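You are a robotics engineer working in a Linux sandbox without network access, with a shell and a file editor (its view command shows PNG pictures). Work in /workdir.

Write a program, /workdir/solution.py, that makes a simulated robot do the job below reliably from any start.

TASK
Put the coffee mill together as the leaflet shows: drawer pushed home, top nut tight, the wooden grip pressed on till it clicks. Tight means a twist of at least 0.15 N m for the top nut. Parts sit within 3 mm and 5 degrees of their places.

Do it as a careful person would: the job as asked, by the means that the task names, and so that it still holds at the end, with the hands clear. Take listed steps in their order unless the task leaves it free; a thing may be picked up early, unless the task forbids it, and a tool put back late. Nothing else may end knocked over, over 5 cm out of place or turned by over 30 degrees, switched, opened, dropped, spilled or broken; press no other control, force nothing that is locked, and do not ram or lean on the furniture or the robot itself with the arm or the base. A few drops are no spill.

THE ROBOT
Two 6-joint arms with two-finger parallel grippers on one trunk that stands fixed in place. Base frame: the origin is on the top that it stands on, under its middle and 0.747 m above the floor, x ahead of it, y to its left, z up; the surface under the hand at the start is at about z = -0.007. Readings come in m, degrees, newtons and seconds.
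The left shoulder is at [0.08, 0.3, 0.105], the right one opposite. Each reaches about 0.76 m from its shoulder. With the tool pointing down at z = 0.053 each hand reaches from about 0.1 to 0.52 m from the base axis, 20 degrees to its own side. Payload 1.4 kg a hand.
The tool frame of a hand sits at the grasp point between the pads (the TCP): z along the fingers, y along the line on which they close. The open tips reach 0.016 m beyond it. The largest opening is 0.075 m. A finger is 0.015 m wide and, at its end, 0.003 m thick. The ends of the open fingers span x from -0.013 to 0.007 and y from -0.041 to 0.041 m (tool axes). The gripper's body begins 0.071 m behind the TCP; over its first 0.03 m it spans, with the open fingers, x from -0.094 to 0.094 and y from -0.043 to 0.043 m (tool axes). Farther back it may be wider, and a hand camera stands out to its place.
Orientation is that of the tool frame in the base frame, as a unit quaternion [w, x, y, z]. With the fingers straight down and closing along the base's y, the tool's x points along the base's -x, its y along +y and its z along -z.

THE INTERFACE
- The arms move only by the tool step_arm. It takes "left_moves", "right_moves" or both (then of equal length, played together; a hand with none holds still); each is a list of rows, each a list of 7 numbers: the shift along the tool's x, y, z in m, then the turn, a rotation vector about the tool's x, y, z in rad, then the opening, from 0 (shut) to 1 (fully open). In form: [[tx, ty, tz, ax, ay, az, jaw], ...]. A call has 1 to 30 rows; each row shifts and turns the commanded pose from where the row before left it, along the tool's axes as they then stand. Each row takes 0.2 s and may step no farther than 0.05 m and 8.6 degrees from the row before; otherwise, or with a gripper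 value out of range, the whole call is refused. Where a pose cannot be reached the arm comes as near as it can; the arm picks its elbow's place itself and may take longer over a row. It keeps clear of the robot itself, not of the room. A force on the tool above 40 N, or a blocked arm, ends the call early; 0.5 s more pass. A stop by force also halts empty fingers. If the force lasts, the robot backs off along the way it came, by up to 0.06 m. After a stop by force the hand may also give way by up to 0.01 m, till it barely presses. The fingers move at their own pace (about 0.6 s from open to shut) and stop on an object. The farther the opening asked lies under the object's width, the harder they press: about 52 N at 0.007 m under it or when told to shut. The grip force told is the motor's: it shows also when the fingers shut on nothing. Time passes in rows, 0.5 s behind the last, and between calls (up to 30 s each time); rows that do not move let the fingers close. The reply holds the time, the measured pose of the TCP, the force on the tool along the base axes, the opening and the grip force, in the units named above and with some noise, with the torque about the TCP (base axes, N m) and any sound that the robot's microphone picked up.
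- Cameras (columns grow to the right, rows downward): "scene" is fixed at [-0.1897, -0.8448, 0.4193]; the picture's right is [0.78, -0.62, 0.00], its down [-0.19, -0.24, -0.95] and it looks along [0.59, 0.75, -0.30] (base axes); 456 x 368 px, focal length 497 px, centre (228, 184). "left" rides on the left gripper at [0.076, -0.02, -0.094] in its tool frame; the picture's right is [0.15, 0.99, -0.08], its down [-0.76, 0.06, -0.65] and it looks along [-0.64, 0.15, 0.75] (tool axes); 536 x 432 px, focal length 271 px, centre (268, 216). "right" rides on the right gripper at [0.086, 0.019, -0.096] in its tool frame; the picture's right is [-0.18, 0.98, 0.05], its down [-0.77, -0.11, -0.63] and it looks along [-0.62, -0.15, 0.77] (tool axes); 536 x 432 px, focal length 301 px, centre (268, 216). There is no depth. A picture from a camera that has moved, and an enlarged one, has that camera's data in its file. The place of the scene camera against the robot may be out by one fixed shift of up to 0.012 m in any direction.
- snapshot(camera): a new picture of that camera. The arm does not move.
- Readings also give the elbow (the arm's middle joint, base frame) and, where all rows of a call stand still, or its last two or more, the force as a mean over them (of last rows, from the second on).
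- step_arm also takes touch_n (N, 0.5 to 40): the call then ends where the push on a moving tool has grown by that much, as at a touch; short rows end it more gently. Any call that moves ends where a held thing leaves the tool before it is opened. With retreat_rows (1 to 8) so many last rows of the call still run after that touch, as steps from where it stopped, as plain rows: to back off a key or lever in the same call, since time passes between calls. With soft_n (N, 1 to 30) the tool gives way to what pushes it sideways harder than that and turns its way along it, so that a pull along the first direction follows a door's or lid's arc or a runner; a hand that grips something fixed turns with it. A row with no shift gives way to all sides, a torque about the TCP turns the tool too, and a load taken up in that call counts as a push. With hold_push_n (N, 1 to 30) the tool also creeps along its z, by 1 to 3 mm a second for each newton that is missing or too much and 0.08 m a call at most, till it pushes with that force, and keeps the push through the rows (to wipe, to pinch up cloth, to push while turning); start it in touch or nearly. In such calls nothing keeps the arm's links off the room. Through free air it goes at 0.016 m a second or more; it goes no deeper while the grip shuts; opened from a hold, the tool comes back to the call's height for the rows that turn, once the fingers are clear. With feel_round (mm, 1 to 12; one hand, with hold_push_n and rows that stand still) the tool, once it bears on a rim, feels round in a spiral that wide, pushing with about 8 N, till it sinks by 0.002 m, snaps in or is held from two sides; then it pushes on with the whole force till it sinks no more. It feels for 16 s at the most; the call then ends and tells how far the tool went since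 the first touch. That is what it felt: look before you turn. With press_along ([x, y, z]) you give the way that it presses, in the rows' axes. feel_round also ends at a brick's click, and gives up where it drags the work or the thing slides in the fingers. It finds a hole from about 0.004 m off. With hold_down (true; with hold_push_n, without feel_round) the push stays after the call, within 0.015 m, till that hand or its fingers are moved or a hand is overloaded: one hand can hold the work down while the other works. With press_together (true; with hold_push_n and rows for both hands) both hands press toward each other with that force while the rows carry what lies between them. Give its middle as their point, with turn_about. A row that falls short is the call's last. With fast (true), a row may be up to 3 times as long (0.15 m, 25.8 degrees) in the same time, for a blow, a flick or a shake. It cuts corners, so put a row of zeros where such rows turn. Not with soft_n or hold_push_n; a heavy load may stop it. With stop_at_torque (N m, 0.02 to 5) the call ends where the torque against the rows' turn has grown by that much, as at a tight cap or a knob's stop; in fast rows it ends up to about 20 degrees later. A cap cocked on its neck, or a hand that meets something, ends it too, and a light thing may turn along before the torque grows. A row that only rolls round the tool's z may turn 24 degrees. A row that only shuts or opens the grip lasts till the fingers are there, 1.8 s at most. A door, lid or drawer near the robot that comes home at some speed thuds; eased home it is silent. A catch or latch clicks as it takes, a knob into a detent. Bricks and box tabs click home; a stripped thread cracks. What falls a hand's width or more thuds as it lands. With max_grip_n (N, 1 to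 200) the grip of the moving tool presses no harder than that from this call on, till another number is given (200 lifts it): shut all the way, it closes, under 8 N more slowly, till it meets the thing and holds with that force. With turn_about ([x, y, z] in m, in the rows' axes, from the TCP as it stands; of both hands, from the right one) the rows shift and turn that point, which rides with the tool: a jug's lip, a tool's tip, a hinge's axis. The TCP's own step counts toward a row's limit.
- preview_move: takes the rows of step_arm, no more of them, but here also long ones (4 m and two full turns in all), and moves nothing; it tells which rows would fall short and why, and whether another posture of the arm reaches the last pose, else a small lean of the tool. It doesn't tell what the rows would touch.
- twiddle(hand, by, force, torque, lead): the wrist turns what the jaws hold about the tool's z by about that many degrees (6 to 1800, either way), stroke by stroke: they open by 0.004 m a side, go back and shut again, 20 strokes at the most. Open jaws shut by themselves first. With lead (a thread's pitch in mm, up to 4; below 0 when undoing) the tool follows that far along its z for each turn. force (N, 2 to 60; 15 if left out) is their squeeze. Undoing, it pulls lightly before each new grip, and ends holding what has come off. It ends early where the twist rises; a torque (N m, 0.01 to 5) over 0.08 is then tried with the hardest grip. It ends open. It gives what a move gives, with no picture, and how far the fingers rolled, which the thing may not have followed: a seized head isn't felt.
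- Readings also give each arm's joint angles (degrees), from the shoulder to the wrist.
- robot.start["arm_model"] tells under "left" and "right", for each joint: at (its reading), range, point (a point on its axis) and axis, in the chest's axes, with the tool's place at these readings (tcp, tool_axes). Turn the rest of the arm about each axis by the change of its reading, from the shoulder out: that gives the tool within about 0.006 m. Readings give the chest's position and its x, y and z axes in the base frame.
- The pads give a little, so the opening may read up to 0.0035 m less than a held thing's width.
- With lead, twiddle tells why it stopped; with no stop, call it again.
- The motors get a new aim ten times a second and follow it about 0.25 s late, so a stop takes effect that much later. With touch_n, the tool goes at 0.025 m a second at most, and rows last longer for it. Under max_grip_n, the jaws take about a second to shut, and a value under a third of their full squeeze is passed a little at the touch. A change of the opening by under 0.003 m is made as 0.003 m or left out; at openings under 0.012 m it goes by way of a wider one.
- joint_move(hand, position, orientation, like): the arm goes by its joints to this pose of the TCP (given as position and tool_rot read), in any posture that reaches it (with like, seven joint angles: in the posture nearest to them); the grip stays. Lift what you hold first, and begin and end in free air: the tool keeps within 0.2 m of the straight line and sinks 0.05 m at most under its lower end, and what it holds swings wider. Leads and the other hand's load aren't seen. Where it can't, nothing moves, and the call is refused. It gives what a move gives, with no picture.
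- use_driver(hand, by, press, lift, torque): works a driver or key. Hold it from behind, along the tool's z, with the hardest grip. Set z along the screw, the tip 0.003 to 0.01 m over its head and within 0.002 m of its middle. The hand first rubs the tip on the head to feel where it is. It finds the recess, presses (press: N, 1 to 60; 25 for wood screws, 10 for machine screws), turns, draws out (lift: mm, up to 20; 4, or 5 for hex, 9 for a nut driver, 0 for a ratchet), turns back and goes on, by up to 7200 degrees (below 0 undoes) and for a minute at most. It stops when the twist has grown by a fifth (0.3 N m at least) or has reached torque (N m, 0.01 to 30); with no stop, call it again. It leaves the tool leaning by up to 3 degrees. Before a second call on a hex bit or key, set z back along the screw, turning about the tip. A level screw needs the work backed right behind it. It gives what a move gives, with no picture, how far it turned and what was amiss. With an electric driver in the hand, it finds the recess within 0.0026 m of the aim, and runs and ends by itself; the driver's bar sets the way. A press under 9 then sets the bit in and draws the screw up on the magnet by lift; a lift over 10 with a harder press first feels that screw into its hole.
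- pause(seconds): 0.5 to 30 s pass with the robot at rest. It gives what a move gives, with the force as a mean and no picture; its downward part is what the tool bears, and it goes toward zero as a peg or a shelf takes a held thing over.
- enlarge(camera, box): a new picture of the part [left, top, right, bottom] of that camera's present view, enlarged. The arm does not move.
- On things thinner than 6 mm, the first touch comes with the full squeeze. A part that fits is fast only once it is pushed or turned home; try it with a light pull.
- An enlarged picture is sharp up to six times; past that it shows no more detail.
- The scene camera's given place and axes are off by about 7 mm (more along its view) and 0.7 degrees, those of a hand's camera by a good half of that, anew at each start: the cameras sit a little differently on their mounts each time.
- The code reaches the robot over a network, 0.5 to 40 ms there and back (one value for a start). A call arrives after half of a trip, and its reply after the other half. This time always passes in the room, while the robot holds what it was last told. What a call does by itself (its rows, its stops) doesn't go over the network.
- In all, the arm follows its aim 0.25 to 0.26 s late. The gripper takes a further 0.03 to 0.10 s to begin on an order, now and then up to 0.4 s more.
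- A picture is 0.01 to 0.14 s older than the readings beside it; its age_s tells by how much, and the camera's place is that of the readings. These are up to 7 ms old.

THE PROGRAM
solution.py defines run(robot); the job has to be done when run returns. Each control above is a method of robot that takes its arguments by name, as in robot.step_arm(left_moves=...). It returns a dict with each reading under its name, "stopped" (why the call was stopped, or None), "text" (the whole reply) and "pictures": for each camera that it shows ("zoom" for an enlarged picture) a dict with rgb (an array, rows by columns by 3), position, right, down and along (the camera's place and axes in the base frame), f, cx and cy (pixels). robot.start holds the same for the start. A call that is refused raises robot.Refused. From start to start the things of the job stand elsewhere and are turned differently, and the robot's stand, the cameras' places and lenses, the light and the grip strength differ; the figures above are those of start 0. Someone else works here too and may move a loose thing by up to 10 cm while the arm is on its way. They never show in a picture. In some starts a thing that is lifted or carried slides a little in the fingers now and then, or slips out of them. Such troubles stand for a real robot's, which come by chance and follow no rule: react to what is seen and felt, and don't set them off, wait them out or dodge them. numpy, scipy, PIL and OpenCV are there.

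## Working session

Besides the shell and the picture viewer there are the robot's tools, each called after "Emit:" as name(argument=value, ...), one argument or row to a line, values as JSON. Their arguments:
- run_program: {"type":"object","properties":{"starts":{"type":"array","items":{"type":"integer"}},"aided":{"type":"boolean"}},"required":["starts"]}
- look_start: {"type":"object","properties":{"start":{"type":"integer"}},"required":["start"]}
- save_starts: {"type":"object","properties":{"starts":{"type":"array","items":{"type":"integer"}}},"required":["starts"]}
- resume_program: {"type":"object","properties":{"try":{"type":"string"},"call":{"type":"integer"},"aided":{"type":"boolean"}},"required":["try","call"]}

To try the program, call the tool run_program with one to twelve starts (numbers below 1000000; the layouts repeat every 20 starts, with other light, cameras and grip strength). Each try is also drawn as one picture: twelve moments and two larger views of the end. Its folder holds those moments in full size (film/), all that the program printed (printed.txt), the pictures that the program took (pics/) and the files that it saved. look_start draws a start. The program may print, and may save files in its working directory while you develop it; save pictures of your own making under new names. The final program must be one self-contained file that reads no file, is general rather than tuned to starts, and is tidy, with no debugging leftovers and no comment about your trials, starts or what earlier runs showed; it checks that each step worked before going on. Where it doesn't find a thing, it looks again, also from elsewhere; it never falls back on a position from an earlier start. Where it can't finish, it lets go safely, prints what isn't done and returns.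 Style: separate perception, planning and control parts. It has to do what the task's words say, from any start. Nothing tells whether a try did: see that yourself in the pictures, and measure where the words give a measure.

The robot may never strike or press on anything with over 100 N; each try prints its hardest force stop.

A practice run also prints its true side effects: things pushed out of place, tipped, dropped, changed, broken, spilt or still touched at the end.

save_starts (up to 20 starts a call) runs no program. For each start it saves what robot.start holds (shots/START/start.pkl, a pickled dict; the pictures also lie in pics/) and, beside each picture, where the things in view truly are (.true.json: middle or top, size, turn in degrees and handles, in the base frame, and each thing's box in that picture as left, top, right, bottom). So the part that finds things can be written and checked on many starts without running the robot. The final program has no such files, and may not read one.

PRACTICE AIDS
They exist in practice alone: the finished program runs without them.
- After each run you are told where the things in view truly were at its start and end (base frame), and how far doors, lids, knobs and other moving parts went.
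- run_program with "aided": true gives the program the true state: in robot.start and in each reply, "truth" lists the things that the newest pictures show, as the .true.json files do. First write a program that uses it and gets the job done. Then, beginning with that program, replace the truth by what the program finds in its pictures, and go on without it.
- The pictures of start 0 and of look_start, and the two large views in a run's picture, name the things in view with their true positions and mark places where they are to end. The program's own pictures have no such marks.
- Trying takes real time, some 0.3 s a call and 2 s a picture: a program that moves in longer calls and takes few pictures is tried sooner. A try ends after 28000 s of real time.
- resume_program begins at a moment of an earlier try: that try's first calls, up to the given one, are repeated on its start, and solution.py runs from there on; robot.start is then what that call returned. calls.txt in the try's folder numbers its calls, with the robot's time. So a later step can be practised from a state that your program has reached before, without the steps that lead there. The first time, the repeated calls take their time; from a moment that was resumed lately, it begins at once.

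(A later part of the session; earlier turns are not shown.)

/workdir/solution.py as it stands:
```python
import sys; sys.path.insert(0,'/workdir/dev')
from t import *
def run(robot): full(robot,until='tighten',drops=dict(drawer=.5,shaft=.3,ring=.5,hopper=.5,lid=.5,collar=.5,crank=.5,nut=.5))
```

```bash
cd /workdir && ls && wc -l src/*.py && cat build.py st sm ev
```

```text
build.py
dev
ev
lg
par
pics
py
runs
shots
sm
solution.py
src
st
start0
tmp
    20 src/00_head.py
   164 src/10_geometry.py
   191 src/20_solids.py
    46 src/21_shapes.py
    14 src/22_gripper.py
   231 src/30_calibration.py
   232 src/32_fit.py
   110 src/34_search.py
    88 src/36_room.py
   159 src/40_scene.py
    78 src/42_tracking.py
   231 src/48_grasps.py
   381 src/50_planning.py
   285 src/60_control.py
   245 src/64_handling.py
   336 src/70_job.py
  2811 total
"""build.py -> dev/lib.py (with #DBG lines); build.py final -> solution.py without them."""
import glob,sys,re
text='\n\n'.join(open(f).read().rstrip('\n')+'\n' for f in sorted(glob.glob('/workdir/src/*.py')))
open('/workdir/dev/lib.py','w').write(text+'\n\ndef dbg(*a,**k): pass\n\n\ndef dbg_fit(*a,**k): pass\n\n\ndef dbg_state(*a,**k): pass\ndef dbg_mark(*a,**k): pass\ndef dbg_true(*a,**k): return str()\n')
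if sys.argv[1:]==['final']:
    open('/workdir/solution.py','w').write(''.join(l for l in text.splitlines(True) if '#DBG' not in l))
#!/bin/bash
# st "ARGS": dev stub
cat > /workdir/solution.py <<EOF
import sys; sys.path.insert(0,'/workdir/dev')
from t import *
def run(robot): full(robot,$1)
EOF
#!/usr/bin/env python3
"""compact summary of runs: sm 038 [start...]"""
import sys,glob,re
for d in sorted(glob.glob('/workdir/runs/%s*'%sys.argv[1].replace('_','_start'))):
    out=[];low=[];F=[]
    for l in open(d+'/log.txt'):
        w=l.replace('[',' ').replace(']',' ').split()
        if len(w)<3: continue
        k=w[2]
        if k=='take': out.append('\n %s %s%s %.1f'%(w[0],w[3],w[4][0].upper(),float(w[5])))
        elif k=='out': out.append('o%.0f'%float(w[3]))
        elif k=='seat': out.append('s%.1f'%float(w[5]))
        elif k=='placed': out.append('P(%s)'%' '.join(w[4:7]))
        elif k=='TROUBLE': out.append('!!%s %s'%(w[0],' '.join(w[3:])[:70]))
        elif k=='MOVED': out.append('<%s MOVED %s>'%(w[0],' '.join(w[3:]).replace(',','')))
        elif k=='TEXT' and 'stopped' not in l: out.append('{%s}'%' '.join(w[3:]))
        elif k=='flats': out.append('flats %.0f'%((float(w[3])-float(w[w.index('yaw')+1])+30)%60-30) if 'yaw' in w else '')
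        elif k=='stroke': out.append(('\n strokes ' if w[3]=='1' else '')+'%d'%round(100*float(w[4])))
        elif k=='hard': out.append(('|' if w[3]=='1' else '')+'h%d'%round(100*float(w[4])))
        elif k=='squeeze': out.append('q%s:%.1f'%(w[3],float(w[4])))
        elif k=='fit' and float(w[5])<.5: low.append('%s:%s %s'%(w[0],w[4],w[5]))
    print(d[-12:],' '.join(out)); print(' low',', '.join(low[:14]))
#!/bin/bash
# ev RUN [FROM] [TO] [extra pattern]: main events
awk -v n=${2:-0} -v m=${3:-99999} '$1>=n && $1<=m' $(ls -d /workdir/runs/${1/_/_start}* | head -1)/log.txt | grep -E "^[0-9]+ [0-9]+s (out|MARK|TROUBLE|take|site|MOVED|TEXT|seat|gate|placed|flats|stroke|hard|squeeze|search${4:+|$4}) " | sed -E 's/  */ /g; s/\[ /[/g; s/ \]/]/g; s/ [0-9]+s / /; s/([ [-])0\.([0-9])/\1.\2/g; s/-?0\.([] ])/0\1/g; s/(take [a-z]+ [a-z]+ [0-9.]+).*/\1/' | cut -c1-${W:-200}
```

```bash
cd /workdir && cat src/70_job.py
```

```text
# ---------------------------------------------------------------------------
# The job
# ---------------------------------------------------------------------------

ATTEMPTS = 9
EASY_ENOUGH = 4.0  # a transfer that costs more is worth setting the part down somewhere better first
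DRAWER_ENTRY = [(100.5, 3.3), (96, 3.3), (94, 0), (91, 1)]  # out and up (mm): against the lintel, onto the sill, in
YAW_SEARCH = {"ring": 4 * DEG, "crank": 12 * DEG}  # how far to turn a keyed part that doesn't drop in
LET_GO = {name: 2.6 for name in SEATED} | {"ring": 5, "nut": 2}  # from how high (mm) a part drops home by itself
SNUG, TIGHT = 0.07, 0.42  # N m beyond the wrist's friction
NUT_DROP = 0.27 * MM  # per stroke


class Assembly(Handler):
    """The leaflet's steps. Each one raises Trouble unless it has seen or felt that it worked."""

    def steps(self):
        mounting = {name: (f"put the {name} on", self.mount, name) for name in SEATED}
        return [("put the drawer in", self.insert_drawer), ("push the drawer home", self.push_drawer),
                *list(mounting.values())[:-1], ("tighten the nut", self.tighten_nut), mounting["grip"],
                ("press the grip till it clicks", self.press_grip), ("check that the drawer is home", self.push_drawer)]

    def attempt(self, title, step, *arguments):
        for count in range(ATTEMPTS):
            dbg_mark(self, title)  #DBG
            try:
                self.planner.whim = 0.5 * max(count - 1, 0)
                if count:
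                    self.recover()
                if count in (3, 6):
                    self.scene.lost |= set(self.loose_parts())
                if self.scene.lost:
                    self.find_lost()
                return step(*arguments)
            except Trouble as trouble:
                print(f"To {title}: {trouble}.")
                dbg("TROUBLE", trouble)  #DBG
        raise Trouble(f"it didn't work in {ATTEMPTS} attempts")

    def finish(self):
        """Sets down whatever is held and takes both hands away."""
        with contextlib.suppress(Trouble):
            self.recover()
            for name in self.held_parts():
                site = aligned(settled(self.parts["mill"]), UP)
                self.carry(name, planned(self.planner.mill_move(site) if name == "mill" else self.planner.aside(name, site)))
        for arm in self.arms * 2:
            with contextlib.suppress(Trouble):
                self.park(arm)

    # Making room

    def make_room(self):
        """Brings the mill to where both arms can work on it, and moves the parts that are in the way there."""
        fixed = {"holder", "shaft"}
        for _ in range(10):
            site, in_way = self.planner.site(fixed)
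            held = self.held_parts()
            name = [*held, *in_way, "mill"][0]
            if name != "mill":
                move = self.planner.aside(name, site)
                self.carry(name, move) if move else fixed.add(name)
            elif held or not np.allclose(site, self.parts["mill"].pose):
                self.carry(name, planned(self.planner.mill_move(site)))
            else:
                return

    def plan_fitting(self, name):
        """The transfer to a part's place; if that is awkward, the part is first set down where it is easier."""
        transfer = self.planner.fitting(name)
        if transfer is None or transfer.cost > EASY_ENOUGH and len(self.scene.group(name)) == 1:
            move = self.planner.aside(name, self.parts["mill"].pose)
            if move and (transfer is None or move.cost < transfer.cost):
                self.carry(name, move)
                transfer = self.planner.fitting(name)
        return planned(transfer)

    # The drawer

    def drawer_out(self):
        return drawer_out(self.parts["mill"], self.parts["drawer"].pose)

    def front(self):
        return self.parts["mill"].point([(x, -56, z) for x in (-45, 0, 45) for z in (15, 60)])

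    def insert_drawer(self):
        rig, mill, drawer = self.rig, self.parts["mill"], self.parts["drawer"]
        if drawer in self.scene.stack:
            return
        if "drawer" not in self.held_parts():
            self.make_room()
        transfer = self.plan_fitting("drawer")
        arm, deepest = transfer.arm, drawer_out(mill, transfer.stations[-1]) + 7
        self.fetch("drawer", transfer, self.front())
        self.sight(arm, mill.corners())
        rig.slide(arm, drawer_pose(mill, 108, 3) @ inverse(arm.hold))
        for entry in [[(104, 3.5)]] + [DRAWER_ENTRY] * 4:
            self.sight(arm, self.front())
            dbg("out", self.drawer_out(), dbg_true("drawer"))  #DBG
            if self.drawer_out() < DRAWER_LENGTH - 2:
                break
            for out, up in entry:
                self.bring(arm, drawer_pose(mill, out, up), (0, DRAWER_LENGTH, 16), spread(1, 0.7, 1, 1), 12 if out > 100 else 2)
        for out in (70, deepest):
            rig.slide(arm, drawer_pose(mill, out, 1.5) @ inverse(arm.hold), 4 * MM)
            self.sight(arm, self.front())
            dbg("out", self.drawer_out(), out, dbg_true("drawer"))  #DBG
            if self.drawer_out() > out + 10:
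                raise Trouble("the drawer is stuck")
        self.release(arm)
        self.scene.stack.append(drawer)

    def push_drawer(self):
        mill, drawer = self.parts["mill"], self.parts["drawer"]
        self.insert_drawer()
        for force in (1.5, 3, 5, None):
            push = planned(self.planner.push())
            arm, helper = push.arm, self.planner.other(push.arm)
            self.rig.withdraw(arm)
            self.watch(arm, push.stations, self.front())
            self.inspect(helper, "drawer")
            dbg("out", self.drawer_out(), dbg_true("drawer"))  #DBG
            if self.drawer_out() < 1.2:
                return
            if force is None:
                raise Trouble("the drawer doesn't go home")
            self.enter(arm, push.stations, push.width)
            self.inspect(arm, "drawer")
            way = drawer_pose(mill, [self.drawer_out() + 8, 0, -2]) @ push.grasp
            self.rig.slide(arm, way[0])
            self.rig.trim(arm, way[0], way[0, :3, 3], spread(1.2, 2, 2, 2))
            self.rig.slide(arm, way[1], 3 * MM)
            arm.force = force * mill.pose[:3, 1]
            self.rig.slide(arm, way[2], 1 * MM)
            self.rig.relax(arm)
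            drawer.pose = drawer_pose(mill, 0)

    # The parts on the shaft

    def inspect(self, arm, name, **scan):
        """Refines the pose of a part on the mill."""
        body = self.parts[name]
        if not refit_mounted(self.scene, name, self.views(arm, body.corners(1.3)), **scan):
            raise self.scene.lose(name)

    def mount(self, name):
        body, mill = self.parts[name], self.parts["mill"]
        if body in self.scene.stack:
            return
        if name == "crank":
            self.find_flats()
        transfer = self.plan_fitting(name)
        arm, yaw = transfer.arm, yaw_on(mill, transfer.stations[-1])
        self.fetch(name, transfer, self.around_gate(name))
        for station in transfer.stations[1:-1]:
            self.rig.slide(arm, station @ inverse(arm.hold))
        self.seat(arm, name, yaw)
        self.release(arm)
        self.inspect(arm, name)
        dbg("placed", name, np.array(misplacement(name, self.parts)) / [MM, MM, DEG], dbg_true(name))  #DBG
        if not in_place(name, self.parts):
            raise Trouble(f"the {name} doesn't sit right")
        self.scene.stack.append(body)

    def around_gate(self, name):
        top = self.parts["mill"].point((0, 0, SEAT_TOP + 15)) if GATES[name][1] == "mill" else self.parts[GATES[name][1]].point(GATES[name][2])
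        reach = 0.04 if GATES[name][1] == "mill" else 0.02
        return top + np.array(list(itertools.product((-reach, reach), (-reach, reach), (-0.02, 0.005))))

    def seat(self, arm, name, yaw):
        """Lowers the held part till it is seen to rest in its place."""
        for offset in (0, 0, 1, -1, 2, -2) if name in YAW_SEARCH else (0, 0, 0, 0):
            turned = yaw + offset * YAW_SEARCH.get(name, 0)
            if self.over_gate(name) > -2 * MM:
                self.thread(arm, name, turned)
            else:
                higher = lifted(place_for(name, self.parts, turned), misplacement(name, self.parts)[1] + 3 * MM)
                self.rig.slide(arm, higher @ inverse(arm.hold), 3 * MM)
                self.bring(arm, higher, (0, 0, GATES[name][0]), spread(0.6, 1.5, 0.8, 1.5))
            if self.over_gate(name) < -2 * MM:
                self.sink(arm, name, turned)
            self.sight(arm, self.around_gate(name))
            self.rig.relax(arm)
            dbg("seat", name, np.array(misplacement(name, self.parts)) / [MM, MM, DEG], dbg_true(name))  #DBG
            if misplacement(name, self.parts)[1] < LET_GO[name] * MM:
                return
        raise Trouble(f"the {name} doesn't go down")

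    def over_gate(self, name):
        return (self.parts[name].pose - gate_for(name, self.parts, 0))[2, 3]

    def thread(self, arm, name, yaw):
        """Lines the held part up just over its gate, and swings it through with the shoulder alone."""
        body, mouth = arm.load, (0, 0, GATES[name][0])
        for height in (42 * MM, 7 * MM) if name == "shaft" and self.over_gate(name) > 0.04 else (7 * MM,):
            self.sight(arm, self.around_gate(name))
            pose = lifted(gate_for(name, self.parts, yaw), height)
            if norm(pose[:3, 3] - body.pose[:3, 3]) > 6 * MM:
                self.rig.slide(arm, pose @ inverse(arm.hold))
            self.bring(arm, pose, mouth, spread(1.5, 2.5, 1, 1))
        self.sight(arm, self.around_gate(name))
        arc = arm.slopes(body.point(mouth))[:3, 1]
        self.bring(arm, shift(arc / arc[2] * 2.5 * MM) @ gate_for(name, self.parts, yaw), mouth, spread(0.45, 1.5, 0.8, 1), on_arc=True)
        self.rig.drive({arm: np.linspace(arm.q, arm.q - SHOULDER * (self.over_gate(name) + 6 * MM) / arc[2], 5)[1:]})
        dbg("gate", (body.pose - gate_for(name, self.parts, yaw))[:3, 3] / MM, dbg_true(name))  #DBG

    def sink(self, arm, name, yaw):
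        """Slides the held part down for as long as it goes, and leaves it lightly pressed."""
        place = place_for(name, self.parts, yaw)
        while True:
            before = misplacement(name, self.parts)[1]
            height = max(before - 16 * MM, -5 * MM)
            self.rig.slide(arm, lifted(place, height) @ inverse(arm.hold), 3 * MM)
            dbg("down", (arm.load.pose - place)[:3, 3] / MM)  #DBG
            if height < -4 * MM or before - misplacement(name, self.parts)[1] < 9 * MM:
                return

    def find_flats(self):
        """Finds how the hexagon at the top of the shaft is turned."""
        points = self.parts["shaft"].point(list(itertools.product((-12, 12), (-12, 12), (112, 142))))
        if not refit_flats(self.scene, self.close_up(points, 0.17, 30 * DEG)):
            raise self.scene.lose("mill")
        dbg("flats", yaw_on(self.parts["mill"], self.parts["shaft"].pose) / DEG % 60, dbg_true("shaft"))  #DBG

    # The nut and the grip

    def tighten_nut(self):
        """One hand stands in the crank's way; the other turns the nut, stroke by stroke, till its twist is high."""
        self.mount("nut")
        rig, nut, crank = self.rig, self.parts["nut"], self.parts["crank"]
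        work = planned(self.planner.nut_work())
        arm, helper = work.arm, self.planner.other(work.arm)
        rig.withdraw(arm)
        self.enter(helper, work.post, 0)
        rig.slide(helper, work.post[1])
        self.enter(arm, lifted(nut_tools(nut, work.yaw + STROKE[0], work.pitch), np.array([35 * MM, 0])), opening_for(23 * MM))
        self.inspect(arm, "nut")
        rig.slide(arm, nut_tools(nut, work.yaw + STROKE[0], work.pitch))
        twists = []
        while len(twists) < 4 or twists[-1] < np.median(twists) + SNUG or misplacement("nut", self.parts)[1] > -4.5 * MM:
            twists.append(self.stroke(work, 15))
            nut.pose = lifted(nut.pose, -NUT_DROP)
            if len(twists) % 4 == 0:
                self.inspect(arm, "crank", yaws=ALL_ROUND * (len(twists) == 4))
                self.inspect(arm, "nut")
            dbg("stroke", len(twists), twists[-1], np.array(misplacement("nut", self.parts)) / [MM, MM, DEG], dbg_true("nut"))  #DBG
            if len(twists) > 40:
                raise Trouble("the nut doesn't run down")
        for _ in range(8):
            if self.stroke(work, 200, np.median(twists)) > np.median(twists) + TIGHT:
                break
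        else:
            raise Trouble("the nut doesn't get tight")
        self.inspect(arm, "nut")
        rig.withdraw(arm)
        rig.withdraw(helper)
        self.inspect(helper, "crank")

    def stroke(self, work, squeeze, friction=None):
        """Grips the nut, turns it, lets go and turns back; returns the twist that was felt.

        With the wrist's friction known, it goes bit by bit and ends early when the nut is tight. Both hands then
        push with what the twist takes, so that the mill isn't shoved.
        """
        rig, arm, helper, nut = self.rig, work.arm, self.planner.other(work.arm), self.parts["nut"]
        tools = nut_tools(nut, work.yaw + STROKE, work.pitch)
        path = arm.joints_at(tools)
        rig.trim(arm, tools[0], apply(tools[0], PAD), spread(1.2, 1.2, 1.5, 3), tries=6)
        rig.set_gap(arm, 0, squeeze)
        if abs(arm.gap - 23 * MM * nut.scale) > 2.5 * MM:
            raise Trouble("the fingers missed the nut")
        if friction is None:
            rig.drive({arm: path[1:]})
        else:
            for k in range(1, len(path)):
                rig.drive({arm: np.vstack([np.linspace(path[k - 1], path[k], 4)[1:], path[[k, k]]]),
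                           helper: helper.joints_at(work.post[[1, 1]])})
                twist = rig.twist(arm) - friction
                dbg("hard", k, twist, rig.twist(helper), np.array(rig.reply[helper.side + "_ft_force"]))  #DBG
                if twist > TIGHT:
                    break
                helper.force = max(twist, 0) / POST_RADIUS * apply(turn(2, work.azimuth), [0, 1, 0])
                arm.force = -helper.force
            path = path[:k + 1]
        twist = rig.twist(arm)
        arm.force = helper.force = np.zeros(3)
        rig.drive({arm: np.array([arm.q] * 2), helper: np.array([helper.q] * 2)})
        rig.set_gap(arm, opening_for(23 * MM))
        rig.drive({arm: path[-2::-1]})
        return twist

    def press_grip(self):
        """Squeezes the grip and the crank's end together between the fingers, so that the mill bears nothing."""
        self.mount("grip")
        rig, clamp = self.rig, planned(self.planner.clamp())
        arm, crank = clamp.arm, self.parts["crank"]
        rig.withdraw(arm)
        self.watch(arm, clamp.stations, self.parts["grip"].corners())
        self.enter(arm, clamp.stations, FULL_GAP)
        self.inspect(arm, "grip")
        tool = crank.pose @ clamp.grasp
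        rig.slide(arm, tool)
        rig.trim(arm, tool, apply(tool, PAD), spread(1.2, 1.2, 2, 2))
        clicks = rig.clicks
        for squeeze in (10, 25, 45, 200):
            rig.set_gap(arm, 0, squeeze)
            dbg("squeeze", squeeze, arm.gap / MM / crank.scale, rig.clicks)  #DBG
            if rig.clicks > clicks:
                break
        home = rig.clicks > clicks or 41.5 * MM < arm.gap / crank.scale < 43 * MM
        rig.set_gap(arm, FULL_GAP)
        rig.withdraw(arm)
        self.inspect(arm, "grip")
        if not home or not in_place("grip", self.parts):
            raise Trouble("the grip didn't click home")


def planned(plan):
    if plan is None:
        raise Trouble("neither arm can get at it")
    return plan


def run(robot):
    job = Assembly(robot)
    to_do = job.steps()
    try:
        job.survey()
        while to_do:
            job.attempt(*to_do[0])
            del to_do[0]
    except (Trouble, robot.Refused) as trouble:
        print(f"Giving up: {trouble}.")
    if job.scene.room is not None:
        job.finish()
    print("Not done: " + "; ".join(step[0] for step in to_do) + "." if to_do else "The mill is put together.")
```

```bash
cd /workdir && cat src/64_handling.py src/40_scene.py
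```

```text
# ---------------------------------------------------------------------------
# Control: looking for parts, taking them and letting them go
# ---------------------------------------------------------------------------

SURVEY = np.array([
    [0, 0, 80, 75, 0, 0], [40, -25, 100, 80, 15, 80], [35, -25, 110, 80, -50, 100], [5, -10, 105, 75, -40, 105],
    [5, -30, 115, 75, -60, 100], [-50, -20, 65, 80, -30, 105], [-65, -20, 110, 75, -60, 75], [-25, -10, 95, 45, 0, 0],
    [60, -15, 95, 75, 10, -65], [50, -20, 75, 80, -5, -105], [45, -35, 110, 75, -5, -110], [55, -30, 105, 80, 20, -90],
    [40, -10, 95, 75, 40, -95], [50, 15, 70, 75, 45, -105], [40, -5, 45, 75, 60, -105], [-5, 10, 75, 80, 50, -100],
    [-5, -15, 90, 80, 60, -100], [-20, -35, 110, 75, 50, -100], [-25, -25, 100, 80, 15, -105],
    [15, -35, 120, 80, 30, -105], [50, -35, 125, 65, 60, -90], [45, 0, 100, 40, 50, -100]]) * DEG
PARKED = np.array([5, -25, 90, 78, 0, 0]) * DEG


def mirrored(arm, q):
    """The left arm's joint angles, or their mirror image for the right arm."""
    sign = SIDES[arm.side]
    return q * [sign, 1, 1, 1, sign, sign]


class Handler:
    """Moves the arms about the scene, and keeps the scene up to date."""

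    def __init__(self, robot):
        self.rig, self.scene = Rig(robot), Scene()
        self.arms, self.parts = self.rig.arms, self.scene.parts
        self.planner = Planner(self.scene, self.arms)

    def free_arms(self):
        return [arm for arm in self.arms if arm.load is None]

    def held_parts(self):
        return [self.scene.name_of(arm.load) for arm in self.arms if arm.load is not None]

    def loose_parts(self):
        """The parts that rest on the table by themselves."""
        return [name for name, body in self.parts.items() if body not in self.scene.stack
                and name not in self.held_parts() and body.skin()[:, 2].min() < 4 * MM]

    # Getting about

    def go(self, arm, q, opening=None):
        """Takes an arm to a posture; the other one makes way if it has to."""
        self.rig.withdraw(arm)
        other = self.planner.other(arm)
        if opening is not None:
            arm.opening = opening
        if apart(cover(arm, q, arm.opening), cover(other, other.q, other.gap)) < 8 * MM:
            self.park(other)
        try:
            route = self.planner.route(arm, q)
        except Trouble:
            self.park(other)
            route = self.planner.route(arm, q, 8 * MM)
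        self.rig.travel({arm: route})

    def park(self, arm):
        self.rig.withdraw(arm)
        self.rig.travel({arm: self.planner.route(arm, mirrored(arm, PARKED))})

    def enter(self, arm, way, opening=None):
        """Takes an arm to the beginning of a way in, which it will also leave by."""
        self.go(arm, arm.joints_at(way[0]), opening)
        arm.way = way

    def watch(self, arm, tools, points, elevation=25 * DEG):
        """Takes the other arm clear of this arm's way through some tool poses, to see the points from another side."""
        helper, q = self.planner.other(arm), arm.joints_at(tools)
        swept = cover(arm, np.vstack([np.linspace(q[0], q[1], 6), q[2:]]), FULL_GAP)
        own = unit((tools[-1] @ arm.calibration.mount)[:3, 3] - tools[-1, :3, 3])
        blockers = [*self.scene.stack, *gripper_bodies(tools[-1], 0.03)]
        self.go(helper, self.planner.viewpoint(helper, points, 0.27, elevation, lambda ways: -4 * (ways @ own) ** 2,
                                               blockers, swept), 0)

    # Looking

    def survey(self):
        """Looks the table over with both hands' cameras, calibrates the arms, and finds the parts and all else."""
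        rig, scene = self.rig, self.scene
        views = [rig.look(arm) for arm in self.arms]
        rig.travel({arm: [arm.joints_at(lifted(arm.tool, 0.035) @ turn(1, -4 * DEG))] for arm in self.arms})
        for count, q in enumerate(SURVEY):
            for arm in self.arms:
                arm.opening = FULL_GAP * (count < 2)
            rig.travel({arm: [mirrored(arm, q)] for arm in self.arms})
            views += [rig.look(arm) for arm in self.arms]
        points = calibrate(views)
        scene.lost = set(LOOKS)
        scene.search_lost(EdgeVolume(views, WORK_AREA))
        if len(scene.parts) < 3:
            raise Trouble("the mill's parts aren't on the table")
        points = apply(scene.level(views, [arm.calibration for arm in self.arms]), points)
        scene.room = Room(views, points, list(self.parts.values()))

    def find_lost(self):
        """Looks for the lost parts: where they may have dropped in, around where they were, and all over the table."""
        scene = self.scene
        for look in (self.look_in_seat, self.look_around, self.look_everywhere):
            for name in LOOKS:
                if name in scene.lost and (name in self.parts or look == self.look_everywhere):
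                    look(name)
        scene.room.admit(self.parts.values())

    def look_in_seat(self, name):
        body = self.parts[name]
        for seat in seats_for(name, self.parts):
            last_seen, body.pose = body.pose, seat
            if refit_fallen(self.scene, name, self.close_up(body.corners(1.5), 0.22, 35 * DEG)):
                self.scene.lost.discard(name)
                self.scene.stack += [body] * in_place(name, self.parts)
                return
            body.pose = last_seen

    def look_around(self, name):
        spot, views = self.parts[name].middle() * [1, 1, 0.3], []
        for arm in self.arms:
            self.park(arm)
        for arm in self.free_arms():
            for way in apply(turn(2, heading(arm.shoulder - spot) + np.array([-1.4, 0, 1.4])), [1, 0, 0]):
                self.go(arm, self.planner.viewpoint(arm, [spot], 0.33, 55 * DEG, lambda ways: 5 * ways @ way, floor=0.16), 0)
                views.append(self.rig.look(arm))
            self.park(arm)
        self.pick_out(EdgeVolume(views, spot[:2] + [[-0.2], [0.2]]))

    def look_everywhere(self, name):
        views = []
        for arm in self.free_arms():
            postures = mirrored(arm, SURVEY)
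            for q in postures[self.planner.clearance(arm, postures, 0) > 25 * MM]:
                self.go(arm, q, 0)
                views.append(self.rig.look(arm))
            self.park(arm)
        self.pick_out(EdgeVolume(views, WORK_AREA))
        if name in self.scene.lost:
            raise Trouble(f"can't find the {name}")

    def pick_out(self, volume):
        """Searches some pictures for the lost parts, and takes a closer look at each find."""
        for name in self.scene.search_lost(volume):
            views = self.close_up(self.parts[name].corners(1.5), 0.3, 50 * DEG, floor=0.16)
            if not refit_standing(self.scene, name, views, 0.1):
                self.scene.lose(name)

    def close_up(self, points, distance, elevation, floor=0.06):
        for arm in self.free_arms():
            self.go(arm, self.planner.viewpoint(arm, points, distance, elevation, None, self.scene.stack, floor=floor), 0)
        return self.views(self.free_arms()[0], points)

    def views(self, arm, points):
        """Close pictures of some points from this arm's camera, and from the other one if it sees them."""
        other = self.planner.other(arm)
        views = [self.rig.look(a, points) for a in (arm, other) if a is arm or self.rig.sees(a, points)]
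        for view, onlooker in zip(views, (other, arm)):
            view.others = gripper_bodies(onlooker.tool, onlooker.gap)
        return views

    def confirm(self, arm, name):
        """Checks that a part on the table is still where it was, and refines its pose."""
        body = self.parts[name]
        before = body.skin()
        if not refit_standing(self.scene, name, self.views(arm, np.vstack([b.corners() for b in self.scene.group(name)]))):
            raise self.scene.lose(name)
        if norm(body.skin() - before, axis=1).max() > 8 * MM:
            raise Trouble(f"the {name} has shifted")

    def sight(self, arm, focus=()):
        """Refines how the held part sits in the hand and, with points to focus on there, where the mill is."""
        name = self.scene.name_of(arm.load)
        views = self.views(arm, np.vstack([arm.load.corners(), *focus]))
        seen = refit_held(self.scene, name, apply(arm.tool, PAD), views, len(focus) > 0)
        arm.hold = inverse(arm.tool) @ arm.load.pose
        if not seen:
            raise Trouble(f"the {name} doesn't show in the hand as it should")

    # Taking and letting go

    def take(self, name, transfer):
        rig, arm, body = self.rig, transfer.arm, self.parts[name]
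        dbg("take", name, arm.side, transfer.cost, arm.joints_at(np.concatenate([[body.pose], transfer.stations[[0, -1]]]) @ transfer.grasp).ravel() / DEG)  #DBG
        tool = body.pose @ transfer.grasp
        height = hover_height(body, tool)
        self.enter(arm, lifted(tool, np.array([height, 0])), opening_for(transfer.width))
        self.confirm(arm, name)
        tool = lifted(body.pose @ transfer.grasp, height - 5 * MM)
        rig.trim(arm, tool, apply(tool, PAD), spread(2, 4, 2, 2))
        rig.slide(arm, lifted(body.pose @ transfer.grasp, 3 * MM))
        self.confirm(arm, name)
        self.close_on(arm, name, body.pose @ transfer.grasp, transfer.width)
        arm.weight = WEIGHTS.get(name, 0.0)
        rig.withdraw(arm)
        self.sight(arm)

    def close_on(self, arm, name, tool, width):
        pad = apply(tool, PAD)
        self.rig.trim(arm, tool, pad, spread(1.2, 1.2, 1, 1))
        self.rig.set_gap(arm, 0)
        dbg("gap", arm.gap / MM, width / MM)  #DBG
        if not max(width - 4.5 * MM, 1 * MM) < arm.gap < width + 3 * MM:
            raise Trouble(f"the fingers missed the {name}")
        arm.load, arm.hold = self.parts[name], inverse(arm.tool) @ self.parts[name].pose
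        arm.hold[1, 3] -= apply(inverse(arm.tool), pad)[1]

    def fetch(self, name, transfer, focus, elevation=25 * DEG):
        """Brings a part to the first station of its transfer, while the other camera watches some points."""
        arm, body = transfer.arm, self.parts[name]
        self.watch(arm, np.concatenate([[body.pose], transfer.stations]) @ transfer.grasp, focus, elevation)
        if self.rig.sees(self.planner.other(arm), self.parts["mill"].corners()) and arm.load is not self.parts["mill"]:
            self.confirm(self.planner.other(arm), "mill")
        if arm.load is None:
            self.take(name, transfer)
        self.enter(arm, transfer.stations @ inverse(arm.hold))

    def bring(self, arm, pose, point, tolerance, tries=12, on_arc=False):
        """Trims the held part to a pose; the tolerance holds at a point (mm) of the part."""
        return self.rig.trim(arm, pose @ inverse(arm.hold), arm.load.at(pose).point(point), tolerance, tries, on_arc)

    def release(self, arm):
        arm.weight = 0.0
        self.rig.relax(arm)
        arm.unload()
        self.rig.set_gap(arm, opening_for(arm.gap - 4 * MM))

    def carry(self, name, transfer):
        """Moves a part to another place on the table."""
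        arm, body, place = transfer.arm, self.parts[name], transfer.stations[-1]
        self.fetch(name, transfer, body.at(place).corners(), 40 * DEG)
        self.sight(arm)
        self.rig.slide(arm, lifted(place, 9 * MM) @ inverse(arm.hold))
        self.bring(arm, lifted(place, 7 * MM), (0, 0, 0), spread(3, 3, 1.5, 2))
        self.rig.slide(arm, lifted(place, -3 * MM) @ inverse(arm.hold), 3 * MM)
        self.release(arm)
        body.pose = settled(body.at(aligned(body.pose, place[:3, 2])))
        self.rig.withdraw(arm)
        self.confirm(arm, name)

    def recover(self):
        """Brings the arms back into free air after something went wrong, and notes what they have lost."""
        for arm in self.arms:
            self.rig.relax(arm)
            if arm.load is not None and arm.gap < 1 * MM:
                self.scene.lose(self.scene.name_of(arm.load))
                arm.unload()
            if arm.load is None and arm.gap > arm.opening + 2 * MM:
                self.release(arm)
            self.rig.withdraw(arm)
# ---------------------------------------------------------------------------
# Perception: the scene
# ---------------------------------------------------------------------------

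@dataclass
class Looks:
    """How a part shows in the pictures."""
    support: float  # the share of its edges that the pictures have to confirm
    period: int = 1  # the turn (degrees) after which its outline is much the same
    twins: int = 1  # how many turns are easily taken for each other
    tint: tuple = None


LOOKS = {  # in the order in which they are looked for
    "mill": Looks(0.38, 90, 4),
    "hopper": Looks(0.33),
    "lid": Looks(0.48),
    "drawer": Looks(0.42, 360, 2),
    "crank": Looks(0.42, 360, 2, (-1.35, -0.04, -0.12)),
    "collar": Looks(0.42, tint=(-0.35, 0.15, 0.7)),
    "holder": Looks(0.55, 90, tint=(-0.3, 0.13, 0.16)),
    "grip": Looks(0.55, 360, 2, (-0.4, 0.26, 0.36)),
    "nut": Looks(0.45, tint=(-0.25, 0.17, 0.72)),
    "ring": Looks(0.34, 180, tint=(-1.05, 0, 0)),
    "shaft": Looks(0.4, 360)}
RESTS = {name: [0] for name in LOOKS} | {  # how far (degrees) each part may lie tipped, the likeliest first
    "grip": [77, 0], "shaft": [95], "nut": [0, 90, 180], "collar": [0, 90], "ring": [0, 90]}
TINT_SPREAD = np.array([0.35, 0.08, 0.16])
SHAFT_IN_HOLDER = 6.3 * MM


def settled(body):
    """The body's pose, raised or lowered till it rests on the table."""
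    edges = body.shape.edges
    return lifted(body.pose, -(apply(body.pose, edges[:, :3] * body.scale)[:, 2] - edges[:, 13] * body.scale).min())


def lying(body):
    return abs(body.pose[2, 2]) < 0.8


def yaw_on(mill, pose):
    return heading((inverse(mill.pose) @ pose)[..., :3, 0])


def doorway(x, y, z):
    return (np.abs(x) < 31) & (y < -43) & (z > 14) & (z < 50)


class Scene:
    """Where the parts are, in a frame whose z = 0 is the table."""

    def __init__(self):
        self.parts = {}
        self.room = None
        self.stack = []  # the mill and the parts that are on it
        self.lost = set()  # the names of the parts that aren't where they were last seen

    def name_of(self, body):
        return next(name for name, part in self.parts.items() if part is body)

    def group(self, name):
        """A part, and those that go wherever it goes."""
        if name == "mill" and self.stack:
            return self.stack
        if name in ("holder", "shaft") and "shaft" in self.parts:
            holder, shaft = self.parts["holder"], self.parts["shaft"]
            if holder.distance(shaft.point([(0, 0, 5)]))[0] < -8 * MM:
                return [holder, shaft] if name == "holder" else [shaft, holder]
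        return [self.parts[name]] if name in self.parts else []

    def put(self, name, found):
        """Takes note of where a part has been found."""
        motion = found.pose @ inverse(self.parts.setdefault(name, found).pose)
        for body in self.group(name)[:1 if name == "shaft" else None]:
            body.pose = motion @ body.pose
        self.lost.discard(name)
        if name == "mill" and not self.stack:
            self.stack.append(found)
        if name == "holder" and "shaft" not in self.parts:
            self.put("shaft", Body(SHAPES["shaft"], lifted(found.pose, SHAFT_IN_HOLDER), found.scale))

    def lose(self, name):
        self.lost.add(self.name_of(self.group(name)[-1]) if name == "shaft" else name)
        if self.parts[name] in self.stack[1:]:
            self.stack.remove(self.parts[name])
        return Trouble(f"the {name} isn't where it was")

    def search_lost(self, volume):
        """Looks for the lost parts on the table; returns the names of those that it finds."""
        names = []
        for name in LOOKS:
            if name in self.lost and (found := self.search(name, volume)):
                self.put(name, found)
                names.append(name)
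        return names

    def search(self, name, volume):
        """The best match for a part that lies on the table, or None."""
        looks = LOOKS[name]
        best, best_score = None, looks.support
        for tip in RESTS[name]:
            if best_score > looks.support + 0.25 * (name in self.parts or name == "grip"):
                break
            model = Body(SHAPES[name], turn(1, tip * DEG), self.parts["mill"].scale if "mill" in self.parts else 1.0)
            model.pose = settled(model)
            step = 3 * MM / norm(model.corners()[0] - model.middle())
            for pose in volume.candidates(model, np.arange(0, (360 if tip % 180 else looks.period) * DEG, step)):
                for body, score in self.matches(name, model.at(pose), volume.views):
                    score -= 0.03 * (tip != RESTS[name][0])
                    if score > best_score:
                        best, best_score = body, score
        dbg("search", name, best_score, None if best is None else np.r_[best.middle() / MM, lean(best.pose) / DEG])  #DBG
        return best

    def matches(self, name, guess, views):
        """Fits a part from a guess at its pose, in each of the turns that look alike; yields it with its score."""
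        looks, group, middle = LOOKS[name], self.group(name), guess.middle()
        others = [body for other, body in self.parts.items() if body not in group and other not in self.lost]
        views = nearest_views(views, middle, 20 if name == "mill" else 9)
        if len(views) < 2 or any(other.distance(guess.skin()).min() < -1.5 * MM or norm(other.middle() - middle) < 12 * MM
                                 for other in others):
            return
        odd = norm((tint(guess, views) - looks.tint) / TINT_SPREAD) if looks.tint else 0
        twins = 2 if lying(guess) else looks.twins
        for yaw in np.arange(twins if odd < 7 else 0) * 2 * np.pi / twins:
            body = guess.at(about(middle, turn(2, yaw)) @ guess.pose)
            bodies = [body] + [rider.at(body.pose @ inverse(group[0].pose) @ rider.pose) for rider in group[1:]]
            freedom = Freedom(bodies, spread(3, 2, 0, 5 if lying(guess) or looks.period > 1 else 0), middle)
            fit = Fit(bodies, views, [freedom], others, 0.015 * ("mill" not in self.parts)).run()
            score = fit.support() - 0.06 * max(odd - 2, 0)
            if name == "mill" and len(bodies) > 1:
                score -= 0.1 * abs(wrap(yaw_on(group[0], body.pose)))
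            elif name == "mill":
                confirmed, visible = fit.tally(where=doorway)
                score += 0.3 * (confirmed - 0.35 * visible) / (visible + 40)
            dbg("candidate", name, middle / MM, lean(body.pose) / DEG, fit.support(), score, level=3)  #DBG
            yield body, score

    def level(self, views, calibrations):
        """Fits the table's plane and the parts' common scale, and makes that plane z = 0."""
        bodies = [body for name, body in self.parts.items() if name != "shaft"]
        height = np.median([(body.pose - settled(body))[2, 3] for body in bodies])
        table = Body(None, shift([0.3, 0, height]))
        for body in bodies:
            body.pose = lifted(settled(body), height)
        freedoms = [Freedom([table, *bodies], spread(0, 2, 0.4, 0))] + [Freedom([b], spread(1.5, 0, 0, 1.5)) for b in bodies]
        for _ in range(2):
            Fit(bodies, views, freedoms, scale_spread=0.015).run(search=False)
        change = shift([0.3, 0, 0]) @ inverse(table.pose)
        for thing in (*bodies, *views):
            thing.pose = change @ thing.pose
        if "shaft" in self.parts:
            holder, shaft = self.parts["holder"], self.parts["shaft"]
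            shaft.pose, shaft.scale = lifted(holder.pose, SHAFT_IN_HOLDER), holder.scale
        for calibration in calibrations:
            calibration.told_base = change @ calibration.told_base
        dbg("level", to_twist(table.pose)[2:] / [MM, DEG, DEG, DEG], "scale %.4f" % bodies[0].scale)  #DBG
        return change
```

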